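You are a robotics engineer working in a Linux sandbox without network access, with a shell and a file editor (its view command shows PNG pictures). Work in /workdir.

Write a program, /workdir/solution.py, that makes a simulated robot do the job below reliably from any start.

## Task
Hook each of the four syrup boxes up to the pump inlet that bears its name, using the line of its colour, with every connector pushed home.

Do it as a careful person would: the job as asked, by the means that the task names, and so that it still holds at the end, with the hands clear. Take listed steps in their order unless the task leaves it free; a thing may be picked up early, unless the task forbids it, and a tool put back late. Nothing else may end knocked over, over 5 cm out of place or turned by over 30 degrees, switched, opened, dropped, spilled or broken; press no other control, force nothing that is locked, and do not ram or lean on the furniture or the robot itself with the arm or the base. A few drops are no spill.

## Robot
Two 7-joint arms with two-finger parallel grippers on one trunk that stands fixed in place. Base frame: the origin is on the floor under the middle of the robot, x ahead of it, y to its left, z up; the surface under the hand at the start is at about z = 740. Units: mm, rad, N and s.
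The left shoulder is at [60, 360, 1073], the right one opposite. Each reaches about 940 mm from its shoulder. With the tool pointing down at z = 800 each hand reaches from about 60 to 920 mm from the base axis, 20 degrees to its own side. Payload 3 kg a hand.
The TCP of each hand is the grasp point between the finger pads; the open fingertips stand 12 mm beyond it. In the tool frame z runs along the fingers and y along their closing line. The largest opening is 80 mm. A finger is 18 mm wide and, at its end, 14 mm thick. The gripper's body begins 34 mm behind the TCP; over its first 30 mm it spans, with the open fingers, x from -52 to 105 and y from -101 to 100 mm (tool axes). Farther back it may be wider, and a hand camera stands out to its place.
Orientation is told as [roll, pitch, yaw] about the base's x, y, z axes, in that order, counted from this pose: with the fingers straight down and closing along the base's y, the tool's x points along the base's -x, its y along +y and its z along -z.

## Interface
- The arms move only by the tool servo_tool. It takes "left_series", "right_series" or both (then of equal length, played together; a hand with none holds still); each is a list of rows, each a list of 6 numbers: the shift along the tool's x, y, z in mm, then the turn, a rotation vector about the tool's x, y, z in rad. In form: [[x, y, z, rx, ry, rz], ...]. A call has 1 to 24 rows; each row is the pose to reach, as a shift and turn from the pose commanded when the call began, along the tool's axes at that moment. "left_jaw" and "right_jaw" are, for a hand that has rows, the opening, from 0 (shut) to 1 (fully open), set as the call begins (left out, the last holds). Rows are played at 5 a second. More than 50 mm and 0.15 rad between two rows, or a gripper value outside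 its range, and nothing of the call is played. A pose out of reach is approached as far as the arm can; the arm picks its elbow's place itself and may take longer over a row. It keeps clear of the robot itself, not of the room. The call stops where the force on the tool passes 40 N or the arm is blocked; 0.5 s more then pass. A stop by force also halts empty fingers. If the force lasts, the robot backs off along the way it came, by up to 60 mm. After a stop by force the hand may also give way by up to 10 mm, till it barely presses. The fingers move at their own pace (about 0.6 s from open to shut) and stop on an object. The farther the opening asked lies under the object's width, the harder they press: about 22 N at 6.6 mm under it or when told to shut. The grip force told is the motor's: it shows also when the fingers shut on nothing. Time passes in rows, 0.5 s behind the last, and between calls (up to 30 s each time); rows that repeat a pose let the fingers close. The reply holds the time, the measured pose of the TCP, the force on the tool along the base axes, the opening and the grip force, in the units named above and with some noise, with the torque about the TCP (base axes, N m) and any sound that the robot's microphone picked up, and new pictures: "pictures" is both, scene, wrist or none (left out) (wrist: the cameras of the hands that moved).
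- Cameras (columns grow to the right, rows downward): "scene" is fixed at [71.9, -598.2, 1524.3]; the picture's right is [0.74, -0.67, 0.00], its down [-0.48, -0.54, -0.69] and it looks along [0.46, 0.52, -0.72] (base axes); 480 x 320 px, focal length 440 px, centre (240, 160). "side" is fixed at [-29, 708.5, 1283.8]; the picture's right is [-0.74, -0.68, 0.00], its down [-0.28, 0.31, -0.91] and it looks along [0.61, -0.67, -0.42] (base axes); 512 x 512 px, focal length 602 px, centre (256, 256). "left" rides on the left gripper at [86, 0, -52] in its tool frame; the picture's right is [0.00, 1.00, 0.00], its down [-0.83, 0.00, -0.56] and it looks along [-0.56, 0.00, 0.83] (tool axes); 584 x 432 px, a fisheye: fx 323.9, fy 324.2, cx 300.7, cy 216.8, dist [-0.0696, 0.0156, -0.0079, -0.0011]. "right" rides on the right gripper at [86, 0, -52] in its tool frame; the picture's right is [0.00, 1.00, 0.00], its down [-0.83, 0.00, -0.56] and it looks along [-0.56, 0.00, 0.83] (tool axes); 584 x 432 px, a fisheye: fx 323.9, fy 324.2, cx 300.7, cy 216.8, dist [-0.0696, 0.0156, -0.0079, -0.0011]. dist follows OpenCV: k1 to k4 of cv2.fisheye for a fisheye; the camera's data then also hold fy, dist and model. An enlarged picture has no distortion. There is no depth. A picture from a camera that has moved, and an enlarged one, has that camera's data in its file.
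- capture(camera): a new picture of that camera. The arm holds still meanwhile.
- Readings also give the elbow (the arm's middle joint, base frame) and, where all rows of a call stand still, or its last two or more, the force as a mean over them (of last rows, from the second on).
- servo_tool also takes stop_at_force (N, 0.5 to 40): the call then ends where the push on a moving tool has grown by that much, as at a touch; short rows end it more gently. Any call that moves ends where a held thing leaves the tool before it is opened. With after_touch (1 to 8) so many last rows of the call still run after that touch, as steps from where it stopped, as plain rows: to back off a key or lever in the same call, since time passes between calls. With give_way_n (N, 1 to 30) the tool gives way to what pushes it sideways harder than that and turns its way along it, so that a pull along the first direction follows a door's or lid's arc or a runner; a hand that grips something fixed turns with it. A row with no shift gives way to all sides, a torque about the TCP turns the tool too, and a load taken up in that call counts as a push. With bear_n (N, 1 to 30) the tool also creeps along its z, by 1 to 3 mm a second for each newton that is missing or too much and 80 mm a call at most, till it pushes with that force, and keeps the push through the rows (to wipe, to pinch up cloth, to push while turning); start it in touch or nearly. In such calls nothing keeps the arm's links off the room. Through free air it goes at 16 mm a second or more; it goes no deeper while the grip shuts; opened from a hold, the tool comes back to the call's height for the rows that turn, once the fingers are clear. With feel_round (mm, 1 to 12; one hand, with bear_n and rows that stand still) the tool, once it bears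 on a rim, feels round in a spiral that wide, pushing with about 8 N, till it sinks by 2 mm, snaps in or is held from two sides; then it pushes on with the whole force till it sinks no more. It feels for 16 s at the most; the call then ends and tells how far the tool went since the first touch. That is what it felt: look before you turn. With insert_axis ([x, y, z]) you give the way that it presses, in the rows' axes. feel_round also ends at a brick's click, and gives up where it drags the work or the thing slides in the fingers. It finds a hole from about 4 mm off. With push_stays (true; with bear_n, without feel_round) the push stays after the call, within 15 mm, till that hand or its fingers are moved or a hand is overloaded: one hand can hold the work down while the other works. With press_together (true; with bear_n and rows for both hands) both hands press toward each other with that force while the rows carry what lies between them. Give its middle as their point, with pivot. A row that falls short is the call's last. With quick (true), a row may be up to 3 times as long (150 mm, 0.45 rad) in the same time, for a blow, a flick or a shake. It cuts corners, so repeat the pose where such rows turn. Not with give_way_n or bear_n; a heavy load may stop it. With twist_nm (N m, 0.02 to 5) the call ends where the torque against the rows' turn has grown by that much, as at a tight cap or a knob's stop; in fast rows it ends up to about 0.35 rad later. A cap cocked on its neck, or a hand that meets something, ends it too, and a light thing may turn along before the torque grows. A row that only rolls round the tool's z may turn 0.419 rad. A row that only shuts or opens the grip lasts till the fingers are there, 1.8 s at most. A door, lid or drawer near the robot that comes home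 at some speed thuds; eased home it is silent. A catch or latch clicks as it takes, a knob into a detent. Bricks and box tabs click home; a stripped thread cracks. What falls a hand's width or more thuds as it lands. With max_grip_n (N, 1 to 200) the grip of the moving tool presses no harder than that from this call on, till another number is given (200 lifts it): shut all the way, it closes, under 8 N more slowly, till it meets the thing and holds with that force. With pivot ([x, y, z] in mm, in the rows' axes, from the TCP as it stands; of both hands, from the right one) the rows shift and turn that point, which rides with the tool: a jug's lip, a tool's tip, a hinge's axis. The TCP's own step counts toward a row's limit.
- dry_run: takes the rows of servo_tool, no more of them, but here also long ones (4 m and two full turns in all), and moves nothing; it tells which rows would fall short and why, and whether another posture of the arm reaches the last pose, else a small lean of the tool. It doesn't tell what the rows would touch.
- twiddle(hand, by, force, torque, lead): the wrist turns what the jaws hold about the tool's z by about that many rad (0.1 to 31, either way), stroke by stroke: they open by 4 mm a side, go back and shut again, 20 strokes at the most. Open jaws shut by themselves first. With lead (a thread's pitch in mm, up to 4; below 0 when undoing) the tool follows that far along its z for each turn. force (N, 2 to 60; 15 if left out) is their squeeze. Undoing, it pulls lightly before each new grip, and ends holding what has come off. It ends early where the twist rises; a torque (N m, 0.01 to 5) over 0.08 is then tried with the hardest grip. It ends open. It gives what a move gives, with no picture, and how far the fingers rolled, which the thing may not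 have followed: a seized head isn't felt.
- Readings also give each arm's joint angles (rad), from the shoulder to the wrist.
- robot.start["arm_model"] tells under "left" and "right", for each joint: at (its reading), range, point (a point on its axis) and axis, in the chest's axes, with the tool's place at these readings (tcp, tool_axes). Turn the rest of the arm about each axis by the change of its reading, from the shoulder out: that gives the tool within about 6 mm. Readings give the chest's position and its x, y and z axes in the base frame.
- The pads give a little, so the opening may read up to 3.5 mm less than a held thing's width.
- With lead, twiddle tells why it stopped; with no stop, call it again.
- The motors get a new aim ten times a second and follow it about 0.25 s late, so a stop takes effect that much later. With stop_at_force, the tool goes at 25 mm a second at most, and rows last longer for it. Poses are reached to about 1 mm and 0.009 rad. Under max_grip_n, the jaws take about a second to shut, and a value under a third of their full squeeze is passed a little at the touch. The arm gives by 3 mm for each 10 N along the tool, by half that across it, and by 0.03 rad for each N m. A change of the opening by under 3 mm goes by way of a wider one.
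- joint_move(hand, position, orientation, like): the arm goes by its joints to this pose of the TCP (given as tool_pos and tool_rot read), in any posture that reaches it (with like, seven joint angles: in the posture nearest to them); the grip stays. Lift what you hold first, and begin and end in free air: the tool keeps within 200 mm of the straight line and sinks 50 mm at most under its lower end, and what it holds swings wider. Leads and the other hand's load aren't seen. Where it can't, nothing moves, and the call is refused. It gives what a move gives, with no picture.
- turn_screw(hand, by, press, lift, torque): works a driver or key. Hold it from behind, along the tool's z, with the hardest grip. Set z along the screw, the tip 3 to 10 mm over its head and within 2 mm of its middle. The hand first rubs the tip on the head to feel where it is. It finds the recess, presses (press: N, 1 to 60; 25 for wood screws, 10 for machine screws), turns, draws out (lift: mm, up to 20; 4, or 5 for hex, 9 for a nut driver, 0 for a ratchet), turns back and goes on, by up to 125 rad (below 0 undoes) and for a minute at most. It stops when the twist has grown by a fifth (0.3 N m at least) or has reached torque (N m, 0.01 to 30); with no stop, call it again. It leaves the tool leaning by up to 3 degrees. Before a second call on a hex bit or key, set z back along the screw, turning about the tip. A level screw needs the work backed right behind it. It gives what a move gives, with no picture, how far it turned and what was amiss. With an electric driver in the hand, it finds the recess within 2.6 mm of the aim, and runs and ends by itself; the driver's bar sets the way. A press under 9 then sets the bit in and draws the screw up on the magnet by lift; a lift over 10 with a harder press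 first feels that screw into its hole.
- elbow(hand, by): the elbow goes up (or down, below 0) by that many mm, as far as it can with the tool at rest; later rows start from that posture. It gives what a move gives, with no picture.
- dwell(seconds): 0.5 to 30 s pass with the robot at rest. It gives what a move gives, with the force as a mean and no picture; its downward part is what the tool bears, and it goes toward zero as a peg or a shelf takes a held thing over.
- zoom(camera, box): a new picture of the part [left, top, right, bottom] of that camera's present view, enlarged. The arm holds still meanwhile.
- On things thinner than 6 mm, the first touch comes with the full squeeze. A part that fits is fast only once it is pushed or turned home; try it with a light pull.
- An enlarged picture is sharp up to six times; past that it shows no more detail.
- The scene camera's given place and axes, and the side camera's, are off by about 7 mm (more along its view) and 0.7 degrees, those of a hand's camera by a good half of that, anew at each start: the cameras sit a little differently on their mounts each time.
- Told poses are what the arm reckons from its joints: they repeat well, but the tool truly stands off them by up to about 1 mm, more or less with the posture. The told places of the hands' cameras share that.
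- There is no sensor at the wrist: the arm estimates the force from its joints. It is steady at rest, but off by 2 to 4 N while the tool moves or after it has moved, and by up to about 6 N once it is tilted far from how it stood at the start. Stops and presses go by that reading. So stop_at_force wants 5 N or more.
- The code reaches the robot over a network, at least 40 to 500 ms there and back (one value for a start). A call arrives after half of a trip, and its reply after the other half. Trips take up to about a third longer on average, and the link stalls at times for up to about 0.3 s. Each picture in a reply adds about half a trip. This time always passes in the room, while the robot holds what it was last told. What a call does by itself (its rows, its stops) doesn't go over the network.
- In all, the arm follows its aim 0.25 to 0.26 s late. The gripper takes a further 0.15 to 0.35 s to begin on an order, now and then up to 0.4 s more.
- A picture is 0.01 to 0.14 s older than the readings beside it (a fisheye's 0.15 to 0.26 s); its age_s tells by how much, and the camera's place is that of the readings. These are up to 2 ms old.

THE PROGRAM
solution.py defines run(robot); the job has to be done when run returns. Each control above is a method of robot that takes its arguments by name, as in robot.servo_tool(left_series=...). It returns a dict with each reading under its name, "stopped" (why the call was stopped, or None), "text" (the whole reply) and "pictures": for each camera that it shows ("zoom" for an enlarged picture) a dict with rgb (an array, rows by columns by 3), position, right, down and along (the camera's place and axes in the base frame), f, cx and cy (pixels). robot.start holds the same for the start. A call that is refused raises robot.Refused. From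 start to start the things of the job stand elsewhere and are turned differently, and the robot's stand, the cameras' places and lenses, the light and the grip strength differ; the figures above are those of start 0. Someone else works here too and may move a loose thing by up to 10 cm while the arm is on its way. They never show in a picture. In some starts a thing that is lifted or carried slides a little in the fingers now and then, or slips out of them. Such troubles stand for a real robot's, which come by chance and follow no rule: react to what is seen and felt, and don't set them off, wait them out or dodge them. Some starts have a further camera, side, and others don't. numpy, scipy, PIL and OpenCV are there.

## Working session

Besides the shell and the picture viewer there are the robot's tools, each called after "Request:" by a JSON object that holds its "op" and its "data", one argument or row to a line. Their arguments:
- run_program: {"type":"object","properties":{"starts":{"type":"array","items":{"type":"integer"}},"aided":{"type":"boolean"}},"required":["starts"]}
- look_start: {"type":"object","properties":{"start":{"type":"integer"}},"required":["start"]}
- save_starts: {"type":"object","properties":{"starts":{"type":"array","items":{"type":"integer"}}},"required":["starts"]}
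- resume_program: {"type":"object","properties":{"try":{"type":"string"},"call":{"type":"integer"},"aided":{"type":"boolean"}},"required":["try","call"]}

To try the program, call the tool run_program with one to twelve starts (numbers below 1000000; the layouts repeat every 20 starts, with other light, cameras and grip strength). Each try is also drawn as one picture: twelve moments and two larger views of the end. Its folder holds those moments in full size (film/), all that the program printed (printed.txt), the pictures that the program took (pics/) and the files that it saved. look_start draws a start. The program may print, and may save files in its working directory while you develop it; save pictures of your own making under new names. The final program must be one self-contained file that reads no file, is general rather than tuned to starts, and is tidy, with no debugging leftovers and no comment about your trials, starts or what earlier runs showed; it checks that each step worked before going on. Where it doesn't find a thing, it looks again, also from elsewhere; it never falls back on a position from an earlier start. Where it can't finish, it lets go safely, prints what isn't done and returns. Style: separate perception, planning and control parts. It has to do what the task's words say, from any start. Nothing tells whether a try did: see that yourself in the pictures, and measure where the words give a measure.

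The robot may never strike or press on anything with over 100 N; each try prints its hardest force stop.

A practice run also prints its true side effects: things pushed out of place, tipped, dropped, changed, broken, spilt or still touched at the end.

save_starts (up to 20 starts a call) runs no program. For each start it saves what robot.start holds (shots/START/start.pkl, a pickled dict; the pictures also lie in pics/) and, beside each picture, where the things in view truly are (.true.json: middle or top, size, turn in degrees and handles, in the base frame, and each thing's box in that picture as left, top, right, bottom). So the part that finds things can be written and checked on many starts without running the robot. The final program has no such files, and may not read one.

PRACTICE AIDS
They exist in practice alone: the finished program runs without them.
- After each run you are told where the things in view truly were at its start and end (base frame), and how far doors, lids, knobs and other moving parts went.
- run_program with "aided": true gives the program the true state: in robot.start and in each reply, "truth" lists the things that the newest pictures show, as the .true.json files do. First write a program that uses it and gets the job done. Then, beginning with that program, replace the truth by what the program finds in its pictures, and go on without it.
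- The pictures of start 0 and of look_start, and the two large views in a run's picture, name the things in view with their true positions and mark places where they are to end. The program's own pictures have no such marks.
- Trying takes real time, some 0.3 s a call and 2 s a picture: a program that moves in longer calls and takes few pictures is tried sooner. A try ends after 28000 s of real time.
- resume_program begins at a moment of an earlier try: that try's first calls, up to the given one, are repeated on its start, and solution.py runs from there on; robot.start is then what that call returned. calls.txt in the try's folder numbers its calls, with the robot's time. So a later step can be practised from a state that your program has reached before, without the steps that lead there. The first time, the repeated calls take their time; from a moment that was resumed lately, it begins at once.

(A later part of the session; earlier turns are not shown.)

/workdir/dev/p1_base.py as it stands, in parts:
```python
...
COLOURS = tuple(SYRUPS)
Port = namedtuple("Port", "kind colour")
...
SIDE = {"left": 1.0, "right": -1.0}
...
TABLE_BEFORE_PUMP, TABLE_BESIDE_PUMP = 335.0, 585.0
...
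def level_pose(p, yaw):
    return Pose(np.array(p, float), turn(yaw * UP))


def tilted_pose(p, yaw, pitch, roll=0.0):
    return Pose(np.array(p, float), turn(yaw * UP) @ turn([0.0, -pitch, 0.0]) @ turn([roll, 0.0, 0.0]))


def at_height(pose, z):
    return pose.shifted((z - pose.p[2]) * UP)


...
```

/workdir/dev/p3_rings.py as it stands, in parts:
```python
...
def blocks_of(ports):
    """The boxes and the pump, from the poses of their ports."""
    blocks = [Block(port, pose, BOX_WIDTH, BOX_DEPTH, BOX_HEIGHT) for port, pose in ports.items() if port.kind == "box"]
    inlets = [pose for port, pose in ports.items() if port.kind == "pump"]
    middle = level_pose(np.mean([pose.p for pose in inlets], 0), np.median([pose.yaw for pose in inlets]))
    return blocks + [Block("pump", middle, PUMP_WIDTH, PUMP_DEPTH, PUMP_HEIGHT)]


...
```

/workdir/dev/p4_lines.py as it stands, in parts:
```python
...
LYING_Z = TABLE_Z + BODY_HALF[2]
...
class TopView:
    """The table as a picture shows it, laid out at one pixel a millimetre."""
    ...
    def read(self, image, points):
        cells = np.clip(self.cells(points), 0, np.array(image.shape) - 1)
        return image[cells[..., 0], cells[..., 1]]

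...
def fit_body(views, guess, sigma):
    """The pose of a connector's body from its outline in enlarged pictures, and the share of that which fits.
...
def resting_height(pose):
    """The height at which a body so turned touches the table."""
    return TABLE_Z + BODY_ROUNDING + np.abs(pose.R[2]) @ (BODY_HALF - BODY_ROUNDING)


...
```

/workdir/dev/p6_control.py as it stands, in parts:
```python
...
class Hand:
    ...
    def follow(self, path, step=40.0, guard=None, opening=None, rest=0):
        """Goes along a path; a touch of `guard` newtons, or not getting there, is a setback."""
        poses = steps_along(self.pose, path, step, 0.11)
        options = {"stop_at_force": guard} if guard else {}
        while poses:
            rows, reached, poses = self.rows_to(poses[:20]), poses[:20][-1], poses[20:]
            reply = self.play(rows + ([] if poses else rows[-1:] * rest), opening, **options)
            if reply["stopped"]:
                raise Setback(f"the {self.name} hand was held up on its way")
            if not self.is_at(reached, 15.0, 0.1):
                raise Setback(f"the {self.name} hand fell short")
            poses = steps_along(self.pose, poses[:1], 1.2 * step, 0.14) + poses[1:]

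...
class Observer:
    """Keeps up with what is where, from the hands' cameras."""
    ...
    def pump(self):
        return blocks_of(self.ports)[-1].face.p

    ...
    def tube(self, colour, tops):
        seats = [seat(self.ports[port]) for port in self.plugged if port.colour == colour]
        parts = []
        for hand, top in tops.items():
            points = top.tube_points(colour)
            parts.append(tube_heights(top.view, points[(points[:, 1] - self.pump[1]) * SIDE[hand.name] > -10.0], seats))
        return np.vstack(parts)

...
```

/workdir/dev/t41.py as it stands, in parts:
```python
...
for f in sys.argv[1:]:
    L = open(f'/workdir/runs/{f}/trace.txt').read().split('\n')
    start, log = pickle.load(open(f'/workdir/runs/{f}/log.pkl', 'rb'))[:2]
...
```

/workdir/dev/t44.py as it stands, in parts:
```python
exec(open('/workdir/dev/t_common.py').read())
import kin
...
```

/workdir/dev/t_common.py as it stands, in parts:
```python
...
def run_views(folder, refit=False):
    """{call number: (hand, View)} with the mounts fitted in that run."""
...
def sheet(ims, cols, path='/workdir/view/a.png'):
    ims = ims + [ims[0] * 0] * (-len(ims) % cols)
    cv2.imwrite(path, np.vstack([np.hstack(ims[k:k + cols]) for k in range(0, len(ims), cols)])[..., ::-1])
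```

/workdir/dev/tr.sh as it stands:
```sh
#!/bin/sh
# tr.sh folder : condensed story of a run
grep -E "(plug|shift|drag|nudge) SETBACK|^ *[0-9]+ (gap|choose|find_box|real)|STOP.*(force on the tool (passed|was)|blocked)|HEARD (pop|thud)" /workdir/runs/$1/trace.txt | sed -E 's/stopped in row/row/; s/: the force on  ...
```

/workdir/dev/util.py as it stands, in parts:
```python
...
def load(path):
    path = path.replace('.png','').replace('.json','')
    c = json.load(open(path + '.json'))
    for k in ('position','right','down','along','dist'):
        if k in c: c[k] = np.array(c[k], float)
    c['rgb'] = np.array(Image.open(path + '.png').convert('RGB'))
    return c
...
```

View /workdir/view/a.png

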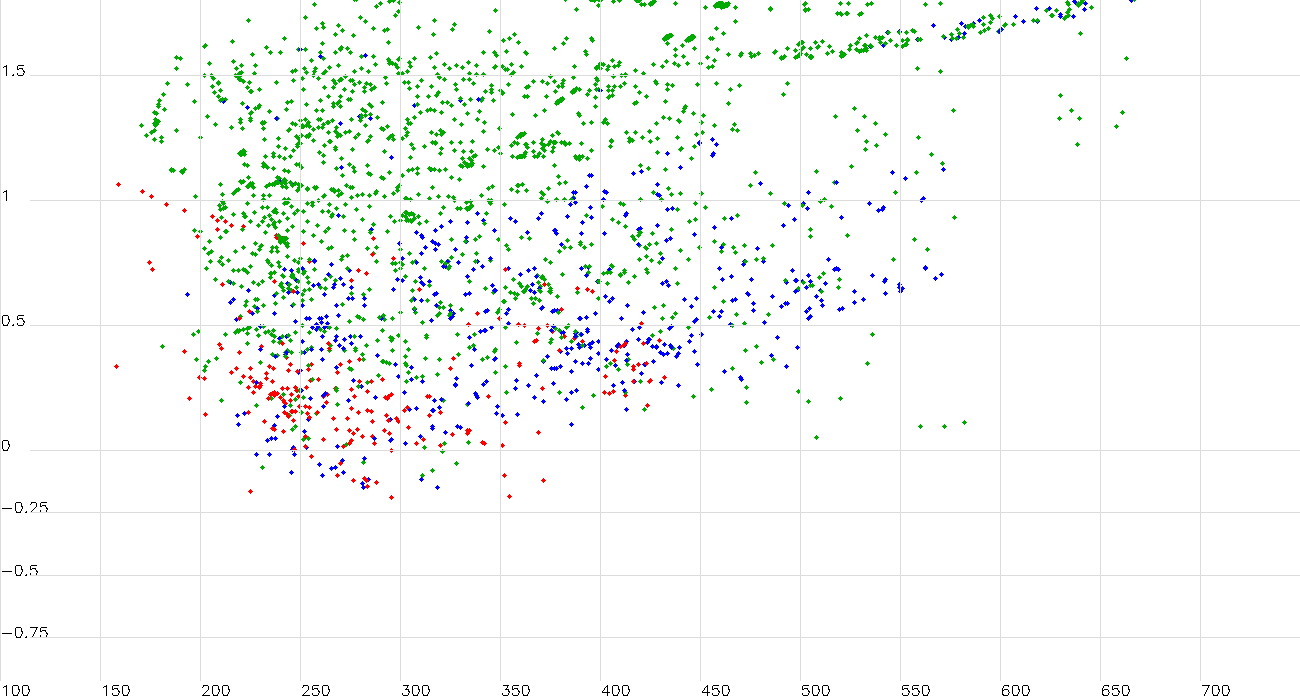

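```bash
cd /workdir && short(){ sed -E 's/ +/ /g; s/(left|right) hand would fall short//; s/\(1 is at the shoulder\)//; s/another posture of the arm reaches the last pose/AP/; s/stop_at_force/saf/; s/: the force on the tool changed.*//' | cut -c1-170; }; awk '$1>=220 && $1<=231' runs/019_start44/trace.txt | short; awk '$1>=309 && $1<=313' runs/019_start44/trace.txt | short; echo; sh dev/tr.sh 019_start46 150 | grep -v gap
```

```text
220 dry right every row is in reach
220 choose -> [right Shift(pump:red Connector(red P(287.5 -230.6 751.0 y-105.0 p0.0 r0)) P(-1.0 2.9 17.2 y-70.0 p10.0 r180) P(0.0 3.0 17.2 y-90.0 p10.0 r180) P(315.5 -132
221 servo r t424 n7 {'right_jaw': 1.0} p [ 356.8 -224.2 988.3] r [ 0.3 15.1 5.1] F [-1.4 0.3 0.4] w 80.0 
222 zoom {'camera': 'right', 'box': [216, 25, 375, 184]} TRUE red [ 286. -232. 751.] y-106
222 find_again -> Connector(red P(287.4 -230.4 751.0 y-106.5 p0.0 r0))
223 dry right every row is in reach
224 servo r t425 n2 p [ 290.6 -230.5 984.9] r [-0.1 10.1 3.4] F [ 1.3 -0.8 -0.6] w 80.0 
225 servo r t432 n7 {'saf': 15.0} p [ 290.7 -230.4 848. ] r [-0.1 10. 3.4] F [ 0. -0.7 0.6] w 80.0 
226 zoom {'camera': 'right', 'box': [218, 134, 374, 290]} TRUE red [ 286. -232. 751.] y-106
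226 hover -> P(287.2 -230.3 751.0 y-106.2 p-0.0 r-0)
227 servo r t435 n2 {'saf': 12.0, 'right_jaw': 0.56} p [ 289.9 -229.7 787.9] r [-0.1 10. 3.8] F [ 0.1 0.6 -0.4] w 45.1 
228 servo r t436 n2 {'saf': 12.0} p [ 290.1 -230.5 777.2] r [ 0.3 10.1 4. ] F [0.2 0.8 0.7] w 45.1 
229 servo r t438 n6 {'saf': 7.0} p [ 290.9 -230. 769. ] r [ 0.4 10. 4. ] F [-0.1 -0.3 0.6] w 45.1 
230 servo r t440 n3 {'right_jaw': 0.0} p [ 290.9 -230. 768.6] r [0.5 9.9 4. ] F [-0.7 -0.1 0.8] w 36.2 
231 servo r t441 n3 {'right_jaw': 0.56} p [ 291. -230. 768.7] r [0.5 9.9 4. ] F [-0.9 0.4 1.2] w 45.4 
231 shift SETBACK the fingers missed the red connector
309 servo r t603 n6 {'saf': 15.0} p [ 309.3 -157.1 783.9] r [ 0.2 -0.1 78.8] F [ 0.8 -0.8 1.1] w 24.3 
310 servo r t604 n3 {'saf': 12.0} p [ 309.2 -158.1 765.1] r [ 0.2 -0.1 78.3] F [ 0.6 -2.5 1.2] w 24.3 
311 servo r t606 n8 {'saf': 7.0} p [ 309.5 -158.2 753. ] r [ 0.2 -0.1 78.3] F [-0.5 -0.8 -0.3] w 24.3 
312 servo r t612 n3 {'right_jaw': 0.0} p [ 309.6 -158.1 753. ] r [ 0.3 -0.1 78.3] F [-0.4 0.7 0.9] w 8.3 
313 servo r t614 n3 {'right_jaw': 0.3} p [ 309.6 -158.1 753. ] r [ 0.3 -0.1 78.3] F [ 0.2 -0.2 0.6] w 24.3 
313 drag SETBACK the fingers missed the red tube

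 37 choose  -> [left Plug(pump:brown brown P(459 335 y87)) lean-23 0.00)]
 72 choose  -> [left Plug(pump:orange orange P(337 250 y99)) lean-27 0.00)]
108 choose  -> [right Shift(pump:green green P(494 -251 y-93)) pinch-90,-10 P(466 -237 y-99))]
131 choose  -> [right Plug(pump:green green P(467 -242 y-105)) lean-31 0.00)]
154 plug SETBACK the port is not where it was
163 choose  -> [right Plug(pump:green green P(454 -200 y-108)) lean-31 0.00)]
198 choose  -> [right Shift(pump:red red P(382 -170 y-84)) pinch-90,-10 P(340 -170 y-92))]
223 choose  -> [right Shift(pump:red red P(344 -172 y-105)) pinch-90,-10 P(456 -186 y-83))]
248 choose  -> [right Plug(pump:red red P(456 -187 y-81)) lean-23 0.00)]
285 choose  -> [right Shift(box:brown brown P(421 -258 y-81)) pinch-70,10 P(449 -258 y-75))]
296 shift SETBACK the fingers missed the brown connector
305 choose  -> [right Plug(box:brown brown P(422 -258 y-75)) lean-15 0.61)]
315 plug SETBACK the right hand was held up on its way
324 choose  -> [right Drag(box:brown brown P(423 -258 y-75)) P(409 -200 753 y108 p0 r180) P(336 -150 756 y108 p0 r180))]
344 choose  -> [right Shift(box:orange orange P(383 -262 y-57)) pinch-110,30 P(397 -276 y-56))]
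369 choose  -> [right Plug(box:brown brown P(370 -204 y-63)) lean-15 0.61)]
378 plug SETBACK the right hand was held up on its way
387 choose  -> [right Shift(box:brown brown P(370 -204 y-66)) pinch-90,-10 P(412 -204 y-59))]
411 choose  -> [right Plug(box:brown brown P(412 -205 y-57)) lean-19 0.61)]
447 choose  -> [left Shift(box:green green P(554 369 y90)) pinch90,-10 P(470 383 y104))]
470 choose  -> [left Plug(box:red red P(392 385 y75)) lean-19 -0.44)]
503 choose  -> [right Plug(box:orange orange P(391 -279 y-63)) lean-23 0.00)]
538 choose  -> [left Shift(box:green green P(472 385 y102)) pinch90,-10 P(430 371 y111))]
561 choose  -> [left Plug(box:green green P(432 378 y117)) lean-23 0.00)]
625 real 2190 s, cpu 49 s
```

```bash
cd /workdir && cat > dev/zoomsheet.py <<'E'
# zoomsheet.py folder:call ... -> view/a.png
exec(open('/workdir/dev/t_common.py').read())
ims=[]; cache={}
for a in sys.argv[1:]:
    f,c=a.split(':'); f=glob.glob(f'/workdir/runs/{f}')[0].split('/')[-1]
    if f not in cache: cache={f:run_views(f)}
    V=cache[f]; k=min(V,key=lambda k:abs(k-int(c)))
    im=cv2.resize(V[k][1].rgb.astype(np.uint8),(380,380),interpolation=cv2.INTER_AREA); cv2.putText(im,f'{f[-2:]}:{k}',(5,20),0,0.7,(0,0,255),2); ims.append(im)
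sheet(ims,min(4,len(ims)))
E
cat > dev/short.sh <<'E'
#!/bin/sh
# short.sh folder a b
awk -v a=$2 -v b=$3 '$1>=a && $1<=b' /workdir/runs/$1/trace.txt | grep -v "dry.*every row" | sed -E 's/ +/ /g; s/(left|right) hand would fall short//; s/\(1 is at the shoulder\)//; s/another posture of the arm reaches the last pose/AP/; s/stop_at_force/saf/; s/: the force on the tool changed.*//; s/stopped in //; s/\((left|right) hand\)//; s/(left|right)_jaw/jaw/; s/ p-?0\.0 r-?0//g' | cut -c1-${4:-160}
E
chmod +x dev/short.sh; dev/short.sh 019_start46 143 150;  dev/short.sh 019_start46 291 296; dev/short.sh 019_start46 311 315; dev/short.sh 019_start46 375 378; dev/short.sh 019_start57 262 279; grep -E "^ *(14[0-9]|15[0-4]) +zoom" runs/019_start46/trace.txt | cut -c1-60
```

```text
143 servo r t331 n6 {'saf': 8.0} p [ 473.2 -218.7 757.2] r [ -0.1 -31.3 -104.7] F [0.6 0.1 0.3] w 14.7 
144 servo r t333 n3 {'jaw': 0.0} p [ 473.2 -218.7 757.1] r [ -0.1 -31.3 -104.7] F [-1. 0.3 -0.7] w 9.0 
144 take_by_collar -> P(-29.7 0.0 6.1 y180.0 p-31.0 r180)
146 servo r t346 n20 {'saf': 12.0} p [527.4 -65.8 866.2] r [ 0.4 -30.8 -6.1] F [0.1 0. 0.4] w 9.0 
147 servo r t348 n5 {'saf': 12.0} p [533.3 -57.5 865.8] r [ -0.5 -31. 0.4] F [ 0.2 -0.3 0.5] w 9.0 
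148 zoom {'camera': 'right', 'box': [231, 178, 365, 312]} TRUE brown [620. 3. 790.] y0
150 servo r t358 n20 {'saf': 12.0} p [ 464.5 -173.6 801.8] r [ 0. -30.8 -111.2] F [-1.7 -0.4 0.7] w 9.0 
291 zoom {'camera': 'right', 'box': [221, 147, 372, 298]} TRUE brown [ 421. -259. 751.] y-80
291 hover -> P(421.1 -258.2 751.0 y-79.7)
292 servo r t701 n2 {'saf': 12.0, 'jaw': 0.56} p [ 423.2 -256.7 788.2] r [ 0. 10.1 30.1] F [-1.1 0.1 0.2] w 45.1 
293 servo r t702 n2 {'saf': 12.0} p [ 423.8 -257.2 777.4] r [ 0. 10.1 30.1] F [-0.1 0.7 0.2] w 45.1 
294 servo r t704 n6 {'saf': 7.0} p [ 424.4 -256.8 768.9] r [ 0.1 10.1 30.1] F [-1.5 0.9 1.5] w 45.1 
295 servo r t706 n3 {'jaw': 0.0} p [ 424.4 -256.9 769. ] r [ 0.1 10.1 30.1] F [-1. 0.9 0.5] w 35.8 
296 servo r t708 n3 {'jaw': 0.56} p [ 424.4 -256.9 769.1] r [ 0.1 10.1 30.1] F [-0.3 0.5 0.5] w 44.8 
296 shift SETBACK the fingers missed the brown connector
311 zoom {'camera': 'right', 'box': [218, 134, 378, 295]} TRUE brown [ 422. -259. 751.] y-76
311 hover -> P(421.8 -259.2 751.0 y-76.0)
312 servo r t744 n2 {'saf': 12.0, 'jaw': 0.28} p [ 413.6 -227.7 785.8] r [ -0.5 -14.8 -76. ] F [ 0.6 0.9 -0.5] w 22.4 
313 servo r t745 n1 {'saf': 12.0} p [ 413. -226.8 777.4] r [ 0.2 -14.8 -76.2] F [ 0.8 -0.2 1. ] w 22.4 
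314 servo r t746 n1 {'saf': 12.0} p [ 414.7 -227.4 777.8] r [ -0.1 -15.2 -75.5] F [-0.3 0.7 1.6] w 22.4 
315 servo r t748 n3 {'saf': 8.0} p [ 414. -227.4 759.4] r [ 0. -14.7 -76.2] F [1.2 1.1 2.9] w 22.4 STOP row 3 
315 take_by_collar SETBACK the right hand was held up on its way
315 plug SETBACK the right hand was held up on its way
375 zoom {'camera': 'right', 'box': [218, 136, 378, 297]} TRUE brown [ 370. -205. 751.] y-65
375 hover -> P(369.3 -205.3 751.0 y-64.8)
376 servo r t889 n2 {'saf': 12.0, 'jaw': 0.28} p [ 356.1 -175.8 786.1] r [ 0.2 -14.9 -64.8] F [0.6 1.8 0.9] w 22.4 
377 servo r t890 n2 {'saf': 12.0} p [ 355.2 -175.8 777.8] r [ -0.2 -15.2 -64.7] F [0.5 1. 0.3] w 22.4 
378 servo r t892 n3 {'saf': 8.0} p [ 354.7 -175.2 759. ] r [ 0.1 -14.9 -64.8] F [-0.2 0.4 2.7] w 22.7 STOP row 3 
378 take_by_collar SETBACK the right hand was held up on its way
378 plug SETBACK the right hand was held up on its way
262 servo r t463 n2 {'saf': 12.0, 'jaw': 0.28} p [388.7 -78.5 786.5] r [ 0.4 -23. -113.2] F [ 0.9 1.7 -1. ] w 22.4 
263 servo r t464 n1 {'saf': 12.0} p [388.4 -77.9 779.3] r [ -0.1 -23.2 -113.5] F [ 0.1 0.1 -0.1] w 22.4 
264 servo r t465 n1 {'saf': 12.0} p [388.7 -77.8 778.4] r [ -0.1 -23.2 -113.5] F [ 0.1 -0.3 0.4] w 22.4 
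265 servo r t466 n3 {'saf': 8.0} p [388.5 -78.9 756.6] r [ 0.1 -22.5 -113.5] F [0.3 0.8 0.3] w 22.4 
266 servo r t468 n3 {'jaw': 0.19} p [388.4 -78.9 756.6] r [ 0.1 -22.5 -113.5] F [0.3 0.5 0.1] w 15.2 
267 servo r t470 n6 {'saf': 8.0} p [385. -86. 756.8] r [ 0. -22.5 -113.5] F [ 0.5 1.6 -0.1] w 15.2 
268 servo r t471 n3 {'jaw': 0.0} p [385.2 -86.2 756.9] r [ 0. -22.5 -113.5] F [ 1. 1.4 -0.2] w 8.8 
268 take_by_collar -> P(-28.8 0.0 5.9 y180.0 p-23.0 r180)
270 servo r t480 n20 {'saf': 12.0} p [431.6 -10.5 865.3] r [ -0.2 -23.1 -7.3] F [-0.4 0.6 -1.5] w 8.4 
271 servo r t482 n5 {'saf': 12.0} p [435. -6.7 866. ] r [ 0.3 -23. -0.5] F [-1.2 0. -0.3] w 8.4 
272 zoom {'camera': 'right', 'box': [227, 194, 360, 326]} TRUE green [468. -5. 864.] y3
272 push_home P(518.6 -6.5 789.8 y-0.3) tool P(489.8 -6.4 795.7 y179.7 p-23.0 r180)
273 servo r t486 n2 {'saf': 12.0} p [463.9 -6.6 795. ] r [ -0.1 -23. 0. ] F [-3.4 1. 0. ] w 8.4 
274 servo r t487 n1 {'saf': 12.0} p [470.4 -6.4 796.2] r [ -0.1 -23. 0. ] F [-2.4 2.2 0.4] w 8.4 
275 servo r t504 n3 {'bear_n': 13.0, 'feel_round': 8.0} p [473.6 -0.6 800.1] r [ 0. -22.6 0.1] F [-7.6 1.7 -1.3] w 8.4 
276 servo r t505 n3 {'jaw': 0.0} p [473.6 -0.7 800.2] r [ -0.1 -22.7 0. ] F [-8. 1.2 -1. ] w 8.4 
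277 servo r t507 n5 p [466.3 -1.5 800.6] r [ -0.1 -22.9 -0.2] F [-1. -1. -1.2] w 8.4 
279 servo r t513 n19 {'saf': 12.0} p [384.6 -50.8 767.1] r [ 0. -23. -106.6] F [-0.3 0.7 -2.6] w 8.4 
148   zoom {'camera': 'right', 'box': [231, 178, 365, 312]} 
```

```bash
cd /workdir && python3 dev/zoomsheet.py 019_start46:148 019_start46:291 019_start46:311 019_start46:375 019_start44:226 019_start44:222 019_start57:261 019_start57:272; dev/short.sh 019_start57 255 262; grep -E "snap|feel_round" -c runs/019_start57/trace.txt; python3 - <<'E'
import pickle
s,L,m=pickle.load(open('/workdir/runs/019_start57/log.pkl','rb'))
print([l for l in L[274][2]['text'].split('\n') if ':' not in l[:22] or 'felt' in l])
E
```

```text
255 choose -> [right Plug(pump:green Connector(green P(376.2 -106.1 751.0 y-105.0)) P(-28.8 0.0 5.6 y180.0 p-23.0 r180) 0.00)]
256 servo r t450 n20 {'jaw': 1.0} p [ 358.7 -173.6 988. ] r [ 0.3 14.9 -105. ] F [ 0.1 -1.7 0.3] w 80.0 
257 zoom {'camera': 'right', 'box': [216, 28, 372, 184]} TRUE green [ 375. -109. 754.] y-105
257 find_again -> Connector(green P(373.8 -107.6 751.0 y-105.3))
259 servo r t453 n7 p [382.7 -80. 984.9] r [ 0.2 -22.8 -105.6] F [-0.5 0.9 -1. ] w 80.0 
260 servo r t460 n7 {'saf': 15.0} p [380. -80.3 836.3] r [ -0.4 -23.1 -105.3] F [-0.1 2.1 -0.3] w 80.0 
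261 zoom {'camera': 'right', 'box': [213, 100, 379, 266]} TRUE green [ 375. -109. 754.] y-105
261 hover -> P(374.9 -109.3 751.0 y-113.5)
262 servo r t463 n2 {'saf': 12.0, 'jaw': 0.28} p [388.7 -78.5 786.5] r [ 0.4 -23. -113.2] F [ 0.9 1.7 -1. ] w 22.4 
12
["right joints allow a turn about the tool's z of: [2.094, -5.236]", 'the right tool went since the first touch: [0.9, 4.7, 4.3]']
```

View /workdir/view/a.png

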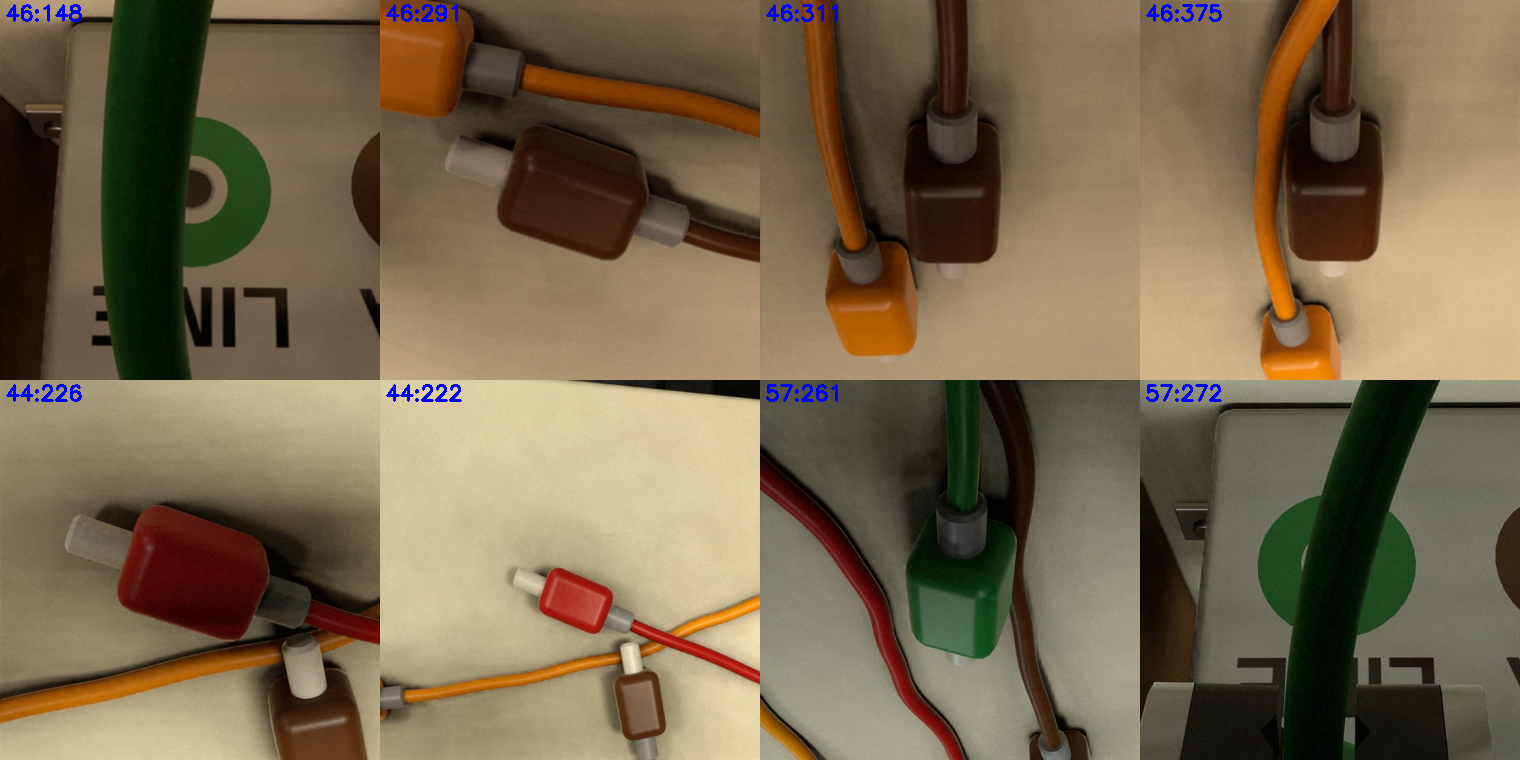

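```bash
cd /workdir/dev
cp -r . /tmp/dev_019 2>/dev/null; cat > t46.py <<'E'
exec(open('/workdir/dev/t_common.py').read())
V=run_views('019_start57'); above,close=V[257][1],V[261][1]
rough=level_pose([373.8,-107.6,751],np.radians(-105.3))
for rise, roll in product((0.0, 5.0), (0.0, 0.5, -0.5)):
    guess = tilted_pose(above.at_height(rough.p, LYING_Z + rise), rough.yaw, 0.0, roll)
    pose, support = fit_body([above, close], guess, (5.0, 0.15, 0.3))
    print(rise,roll,pose.p,np.degrees([pose.yaw,pose.pitch,np.arctan2(pose.R[2,1],pose.R[2,2])]),round(support,2),resting_height(pose))
E
python3 t46.py; cat t26.py | head -30
cat > scenes.py <<'E'
# builds scenes.pkl: (folder, call, ports, plugged, loose, tubes, area) from runs' traces and pictures
exec(open('/workdir/dev/t_common.py').read())
class H:
    def __init__(s,n): s.name=n
out=[]
for f in sys.argv[1:]:
    V=run_views(f); hands=[H('left'),H('right')]; ob=Observer(hands); last=None
    for l in open(f'/workdir/runs/{f}/trace.txt'):
        w=l.split()
        if len(w)<2: continue
        if w[1]=='ports': ob.ports={Port(k,c): level_pose([float(x),float(y),790],np.radians(float(a))) for k,c,x,y,a in re.findall(r'(\w+):(\w+) P\((\S+) (\S+) \S+ y(\S+) ',l)}
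        if w[1]=='choose':
            m=re.search(r'\((\w+):(\w+) ',l); last=Port(*m.groups()) if m else None
        if w[1]=='plug' and w[2]=='->': ob.plugged[last]=None
        if w[1]=='scene':
            c=int(w[0]); ks=[k for k in V if k<=c and V[k][1].dist is not None]
            views={h:V[max(k for k in ks if V[k][0]==h.name and V[k][1].camera.p[2]>1150)][1] for h in hands}
            xs, outward = ob.pump[0] + np.arange(-TABLE_BEFORE_PUMP, 100.0), np.arange(-70.0, TABLE_BESIDE_PUMP)
            tops={h:TopView(v,xs,np.sort(ob.pump[1]+SIDE[h.name]*outward),blocks_of(ob.ports)) for h,v in views.items()}
            loose=[(k,float(x),float(y),np.radians(float(a))) for k,x,y,a in re.findall(r'(\w+) (-?\d+) (-?\d+) y(-?\d+)',l)]
            if ob.area is None:
                pl=np.array([e[1:3] for e in loose]+[p.p[:2] for p in ob.ports.values()]); ob.area=np.array([pl.min(0)-[0,60],pl.max(0)+[0,60]])
            out.append((f,c,{tuple(k):(v.p,v.yaw) for k,v in ob.ports.items()},[tuple(p) for p in ob.plugged],loose,{k:ob.tube(k,tops).astype(np.float32) for k in COLOURS},ob.area))
    print(f,len(out))
pickle.dump(out,open('/workdir/dev/scenes.pkl','wb'))
E
time python3 scenes.py 019_start44 019_start57 019_start46 019_start52
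```

```text
0.0 0.0 [ 375.49 -108.11  753.43] [-105.2    -1.13   15.18] 0.97 752.4990505187907
0.0 0.5 [ 375.46 -108.18  753.35] [-105.18   -0.79   15.3 ] 0.99 752.4468661773554
0.0 -0.5 [ 374.38 -107.76  753.59] [-105.85    1.97  -16.41] 0.66 752.7349950301053
5.0 0.0 [ 375.5  -108.08  753.47] [-105.2    -1.19   15.15] 0.97 752.5082075480635
5.0 0.5 [ 375.47 -108.14  753.4 ] [-105.18   -0.88   15.28] 0.98 752.4601391910014
5.0 -0.5 [ 374.41 -107.7   754.61] [-105.83    1.57  -15.73] 0.66 752.6171946390297
import sys; sys.path.insert(0,'/workdir/dev')
from t_common import *
from multiprocessing import Pool
H=list(hovers())
def one(i):
    name,h,col,T,A,B=H[i]
    c=Connector(col,level_pose([T.p[0]+2,T.p[1]-2,LYING_Z],T.yaw+0.04))
    r=find_again(A,c,[])
    if r is None: return None
    e=exact_pose(A,B,r.pose)
    f=lambda p:np.r_[T.to_local(p.p),np.degrees(wrap(p.yaw-T.yaw)),np.degrees(p.pitch)]
    return f(r.pose),f(e)
if __name__=='__main__':
    with Pool(2) as P: R=P.map(one,range(len(H)))
    print('none',[H[i][0] for i,r in enumerate(R) if r is None])
    for col in COLOURS:
        for k,lab in ((0,'rough'),(1,'exact')):
            E=np.array([r[k] for r,x in zip(R,H) if r and x[2]==col])
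            print(col,lab,len(E),'med',np.median(E,0),'sd',E.std(0),'max',np.abs(E).max(0))
    for r,x in zip(R,H):
        if r and (np.abs(r[1])>[2.5,2.5,1.5,3,3]).any() and len(sys.argv)>1: print(x[0],x[1][0],x[2],x[3].p[2],r[0],r[1])
019_start44 35
019_start57 55
019_start46 75
019_start52 86
real	0m32.630s
user	0m31.668s
sys	0m1.473s
```

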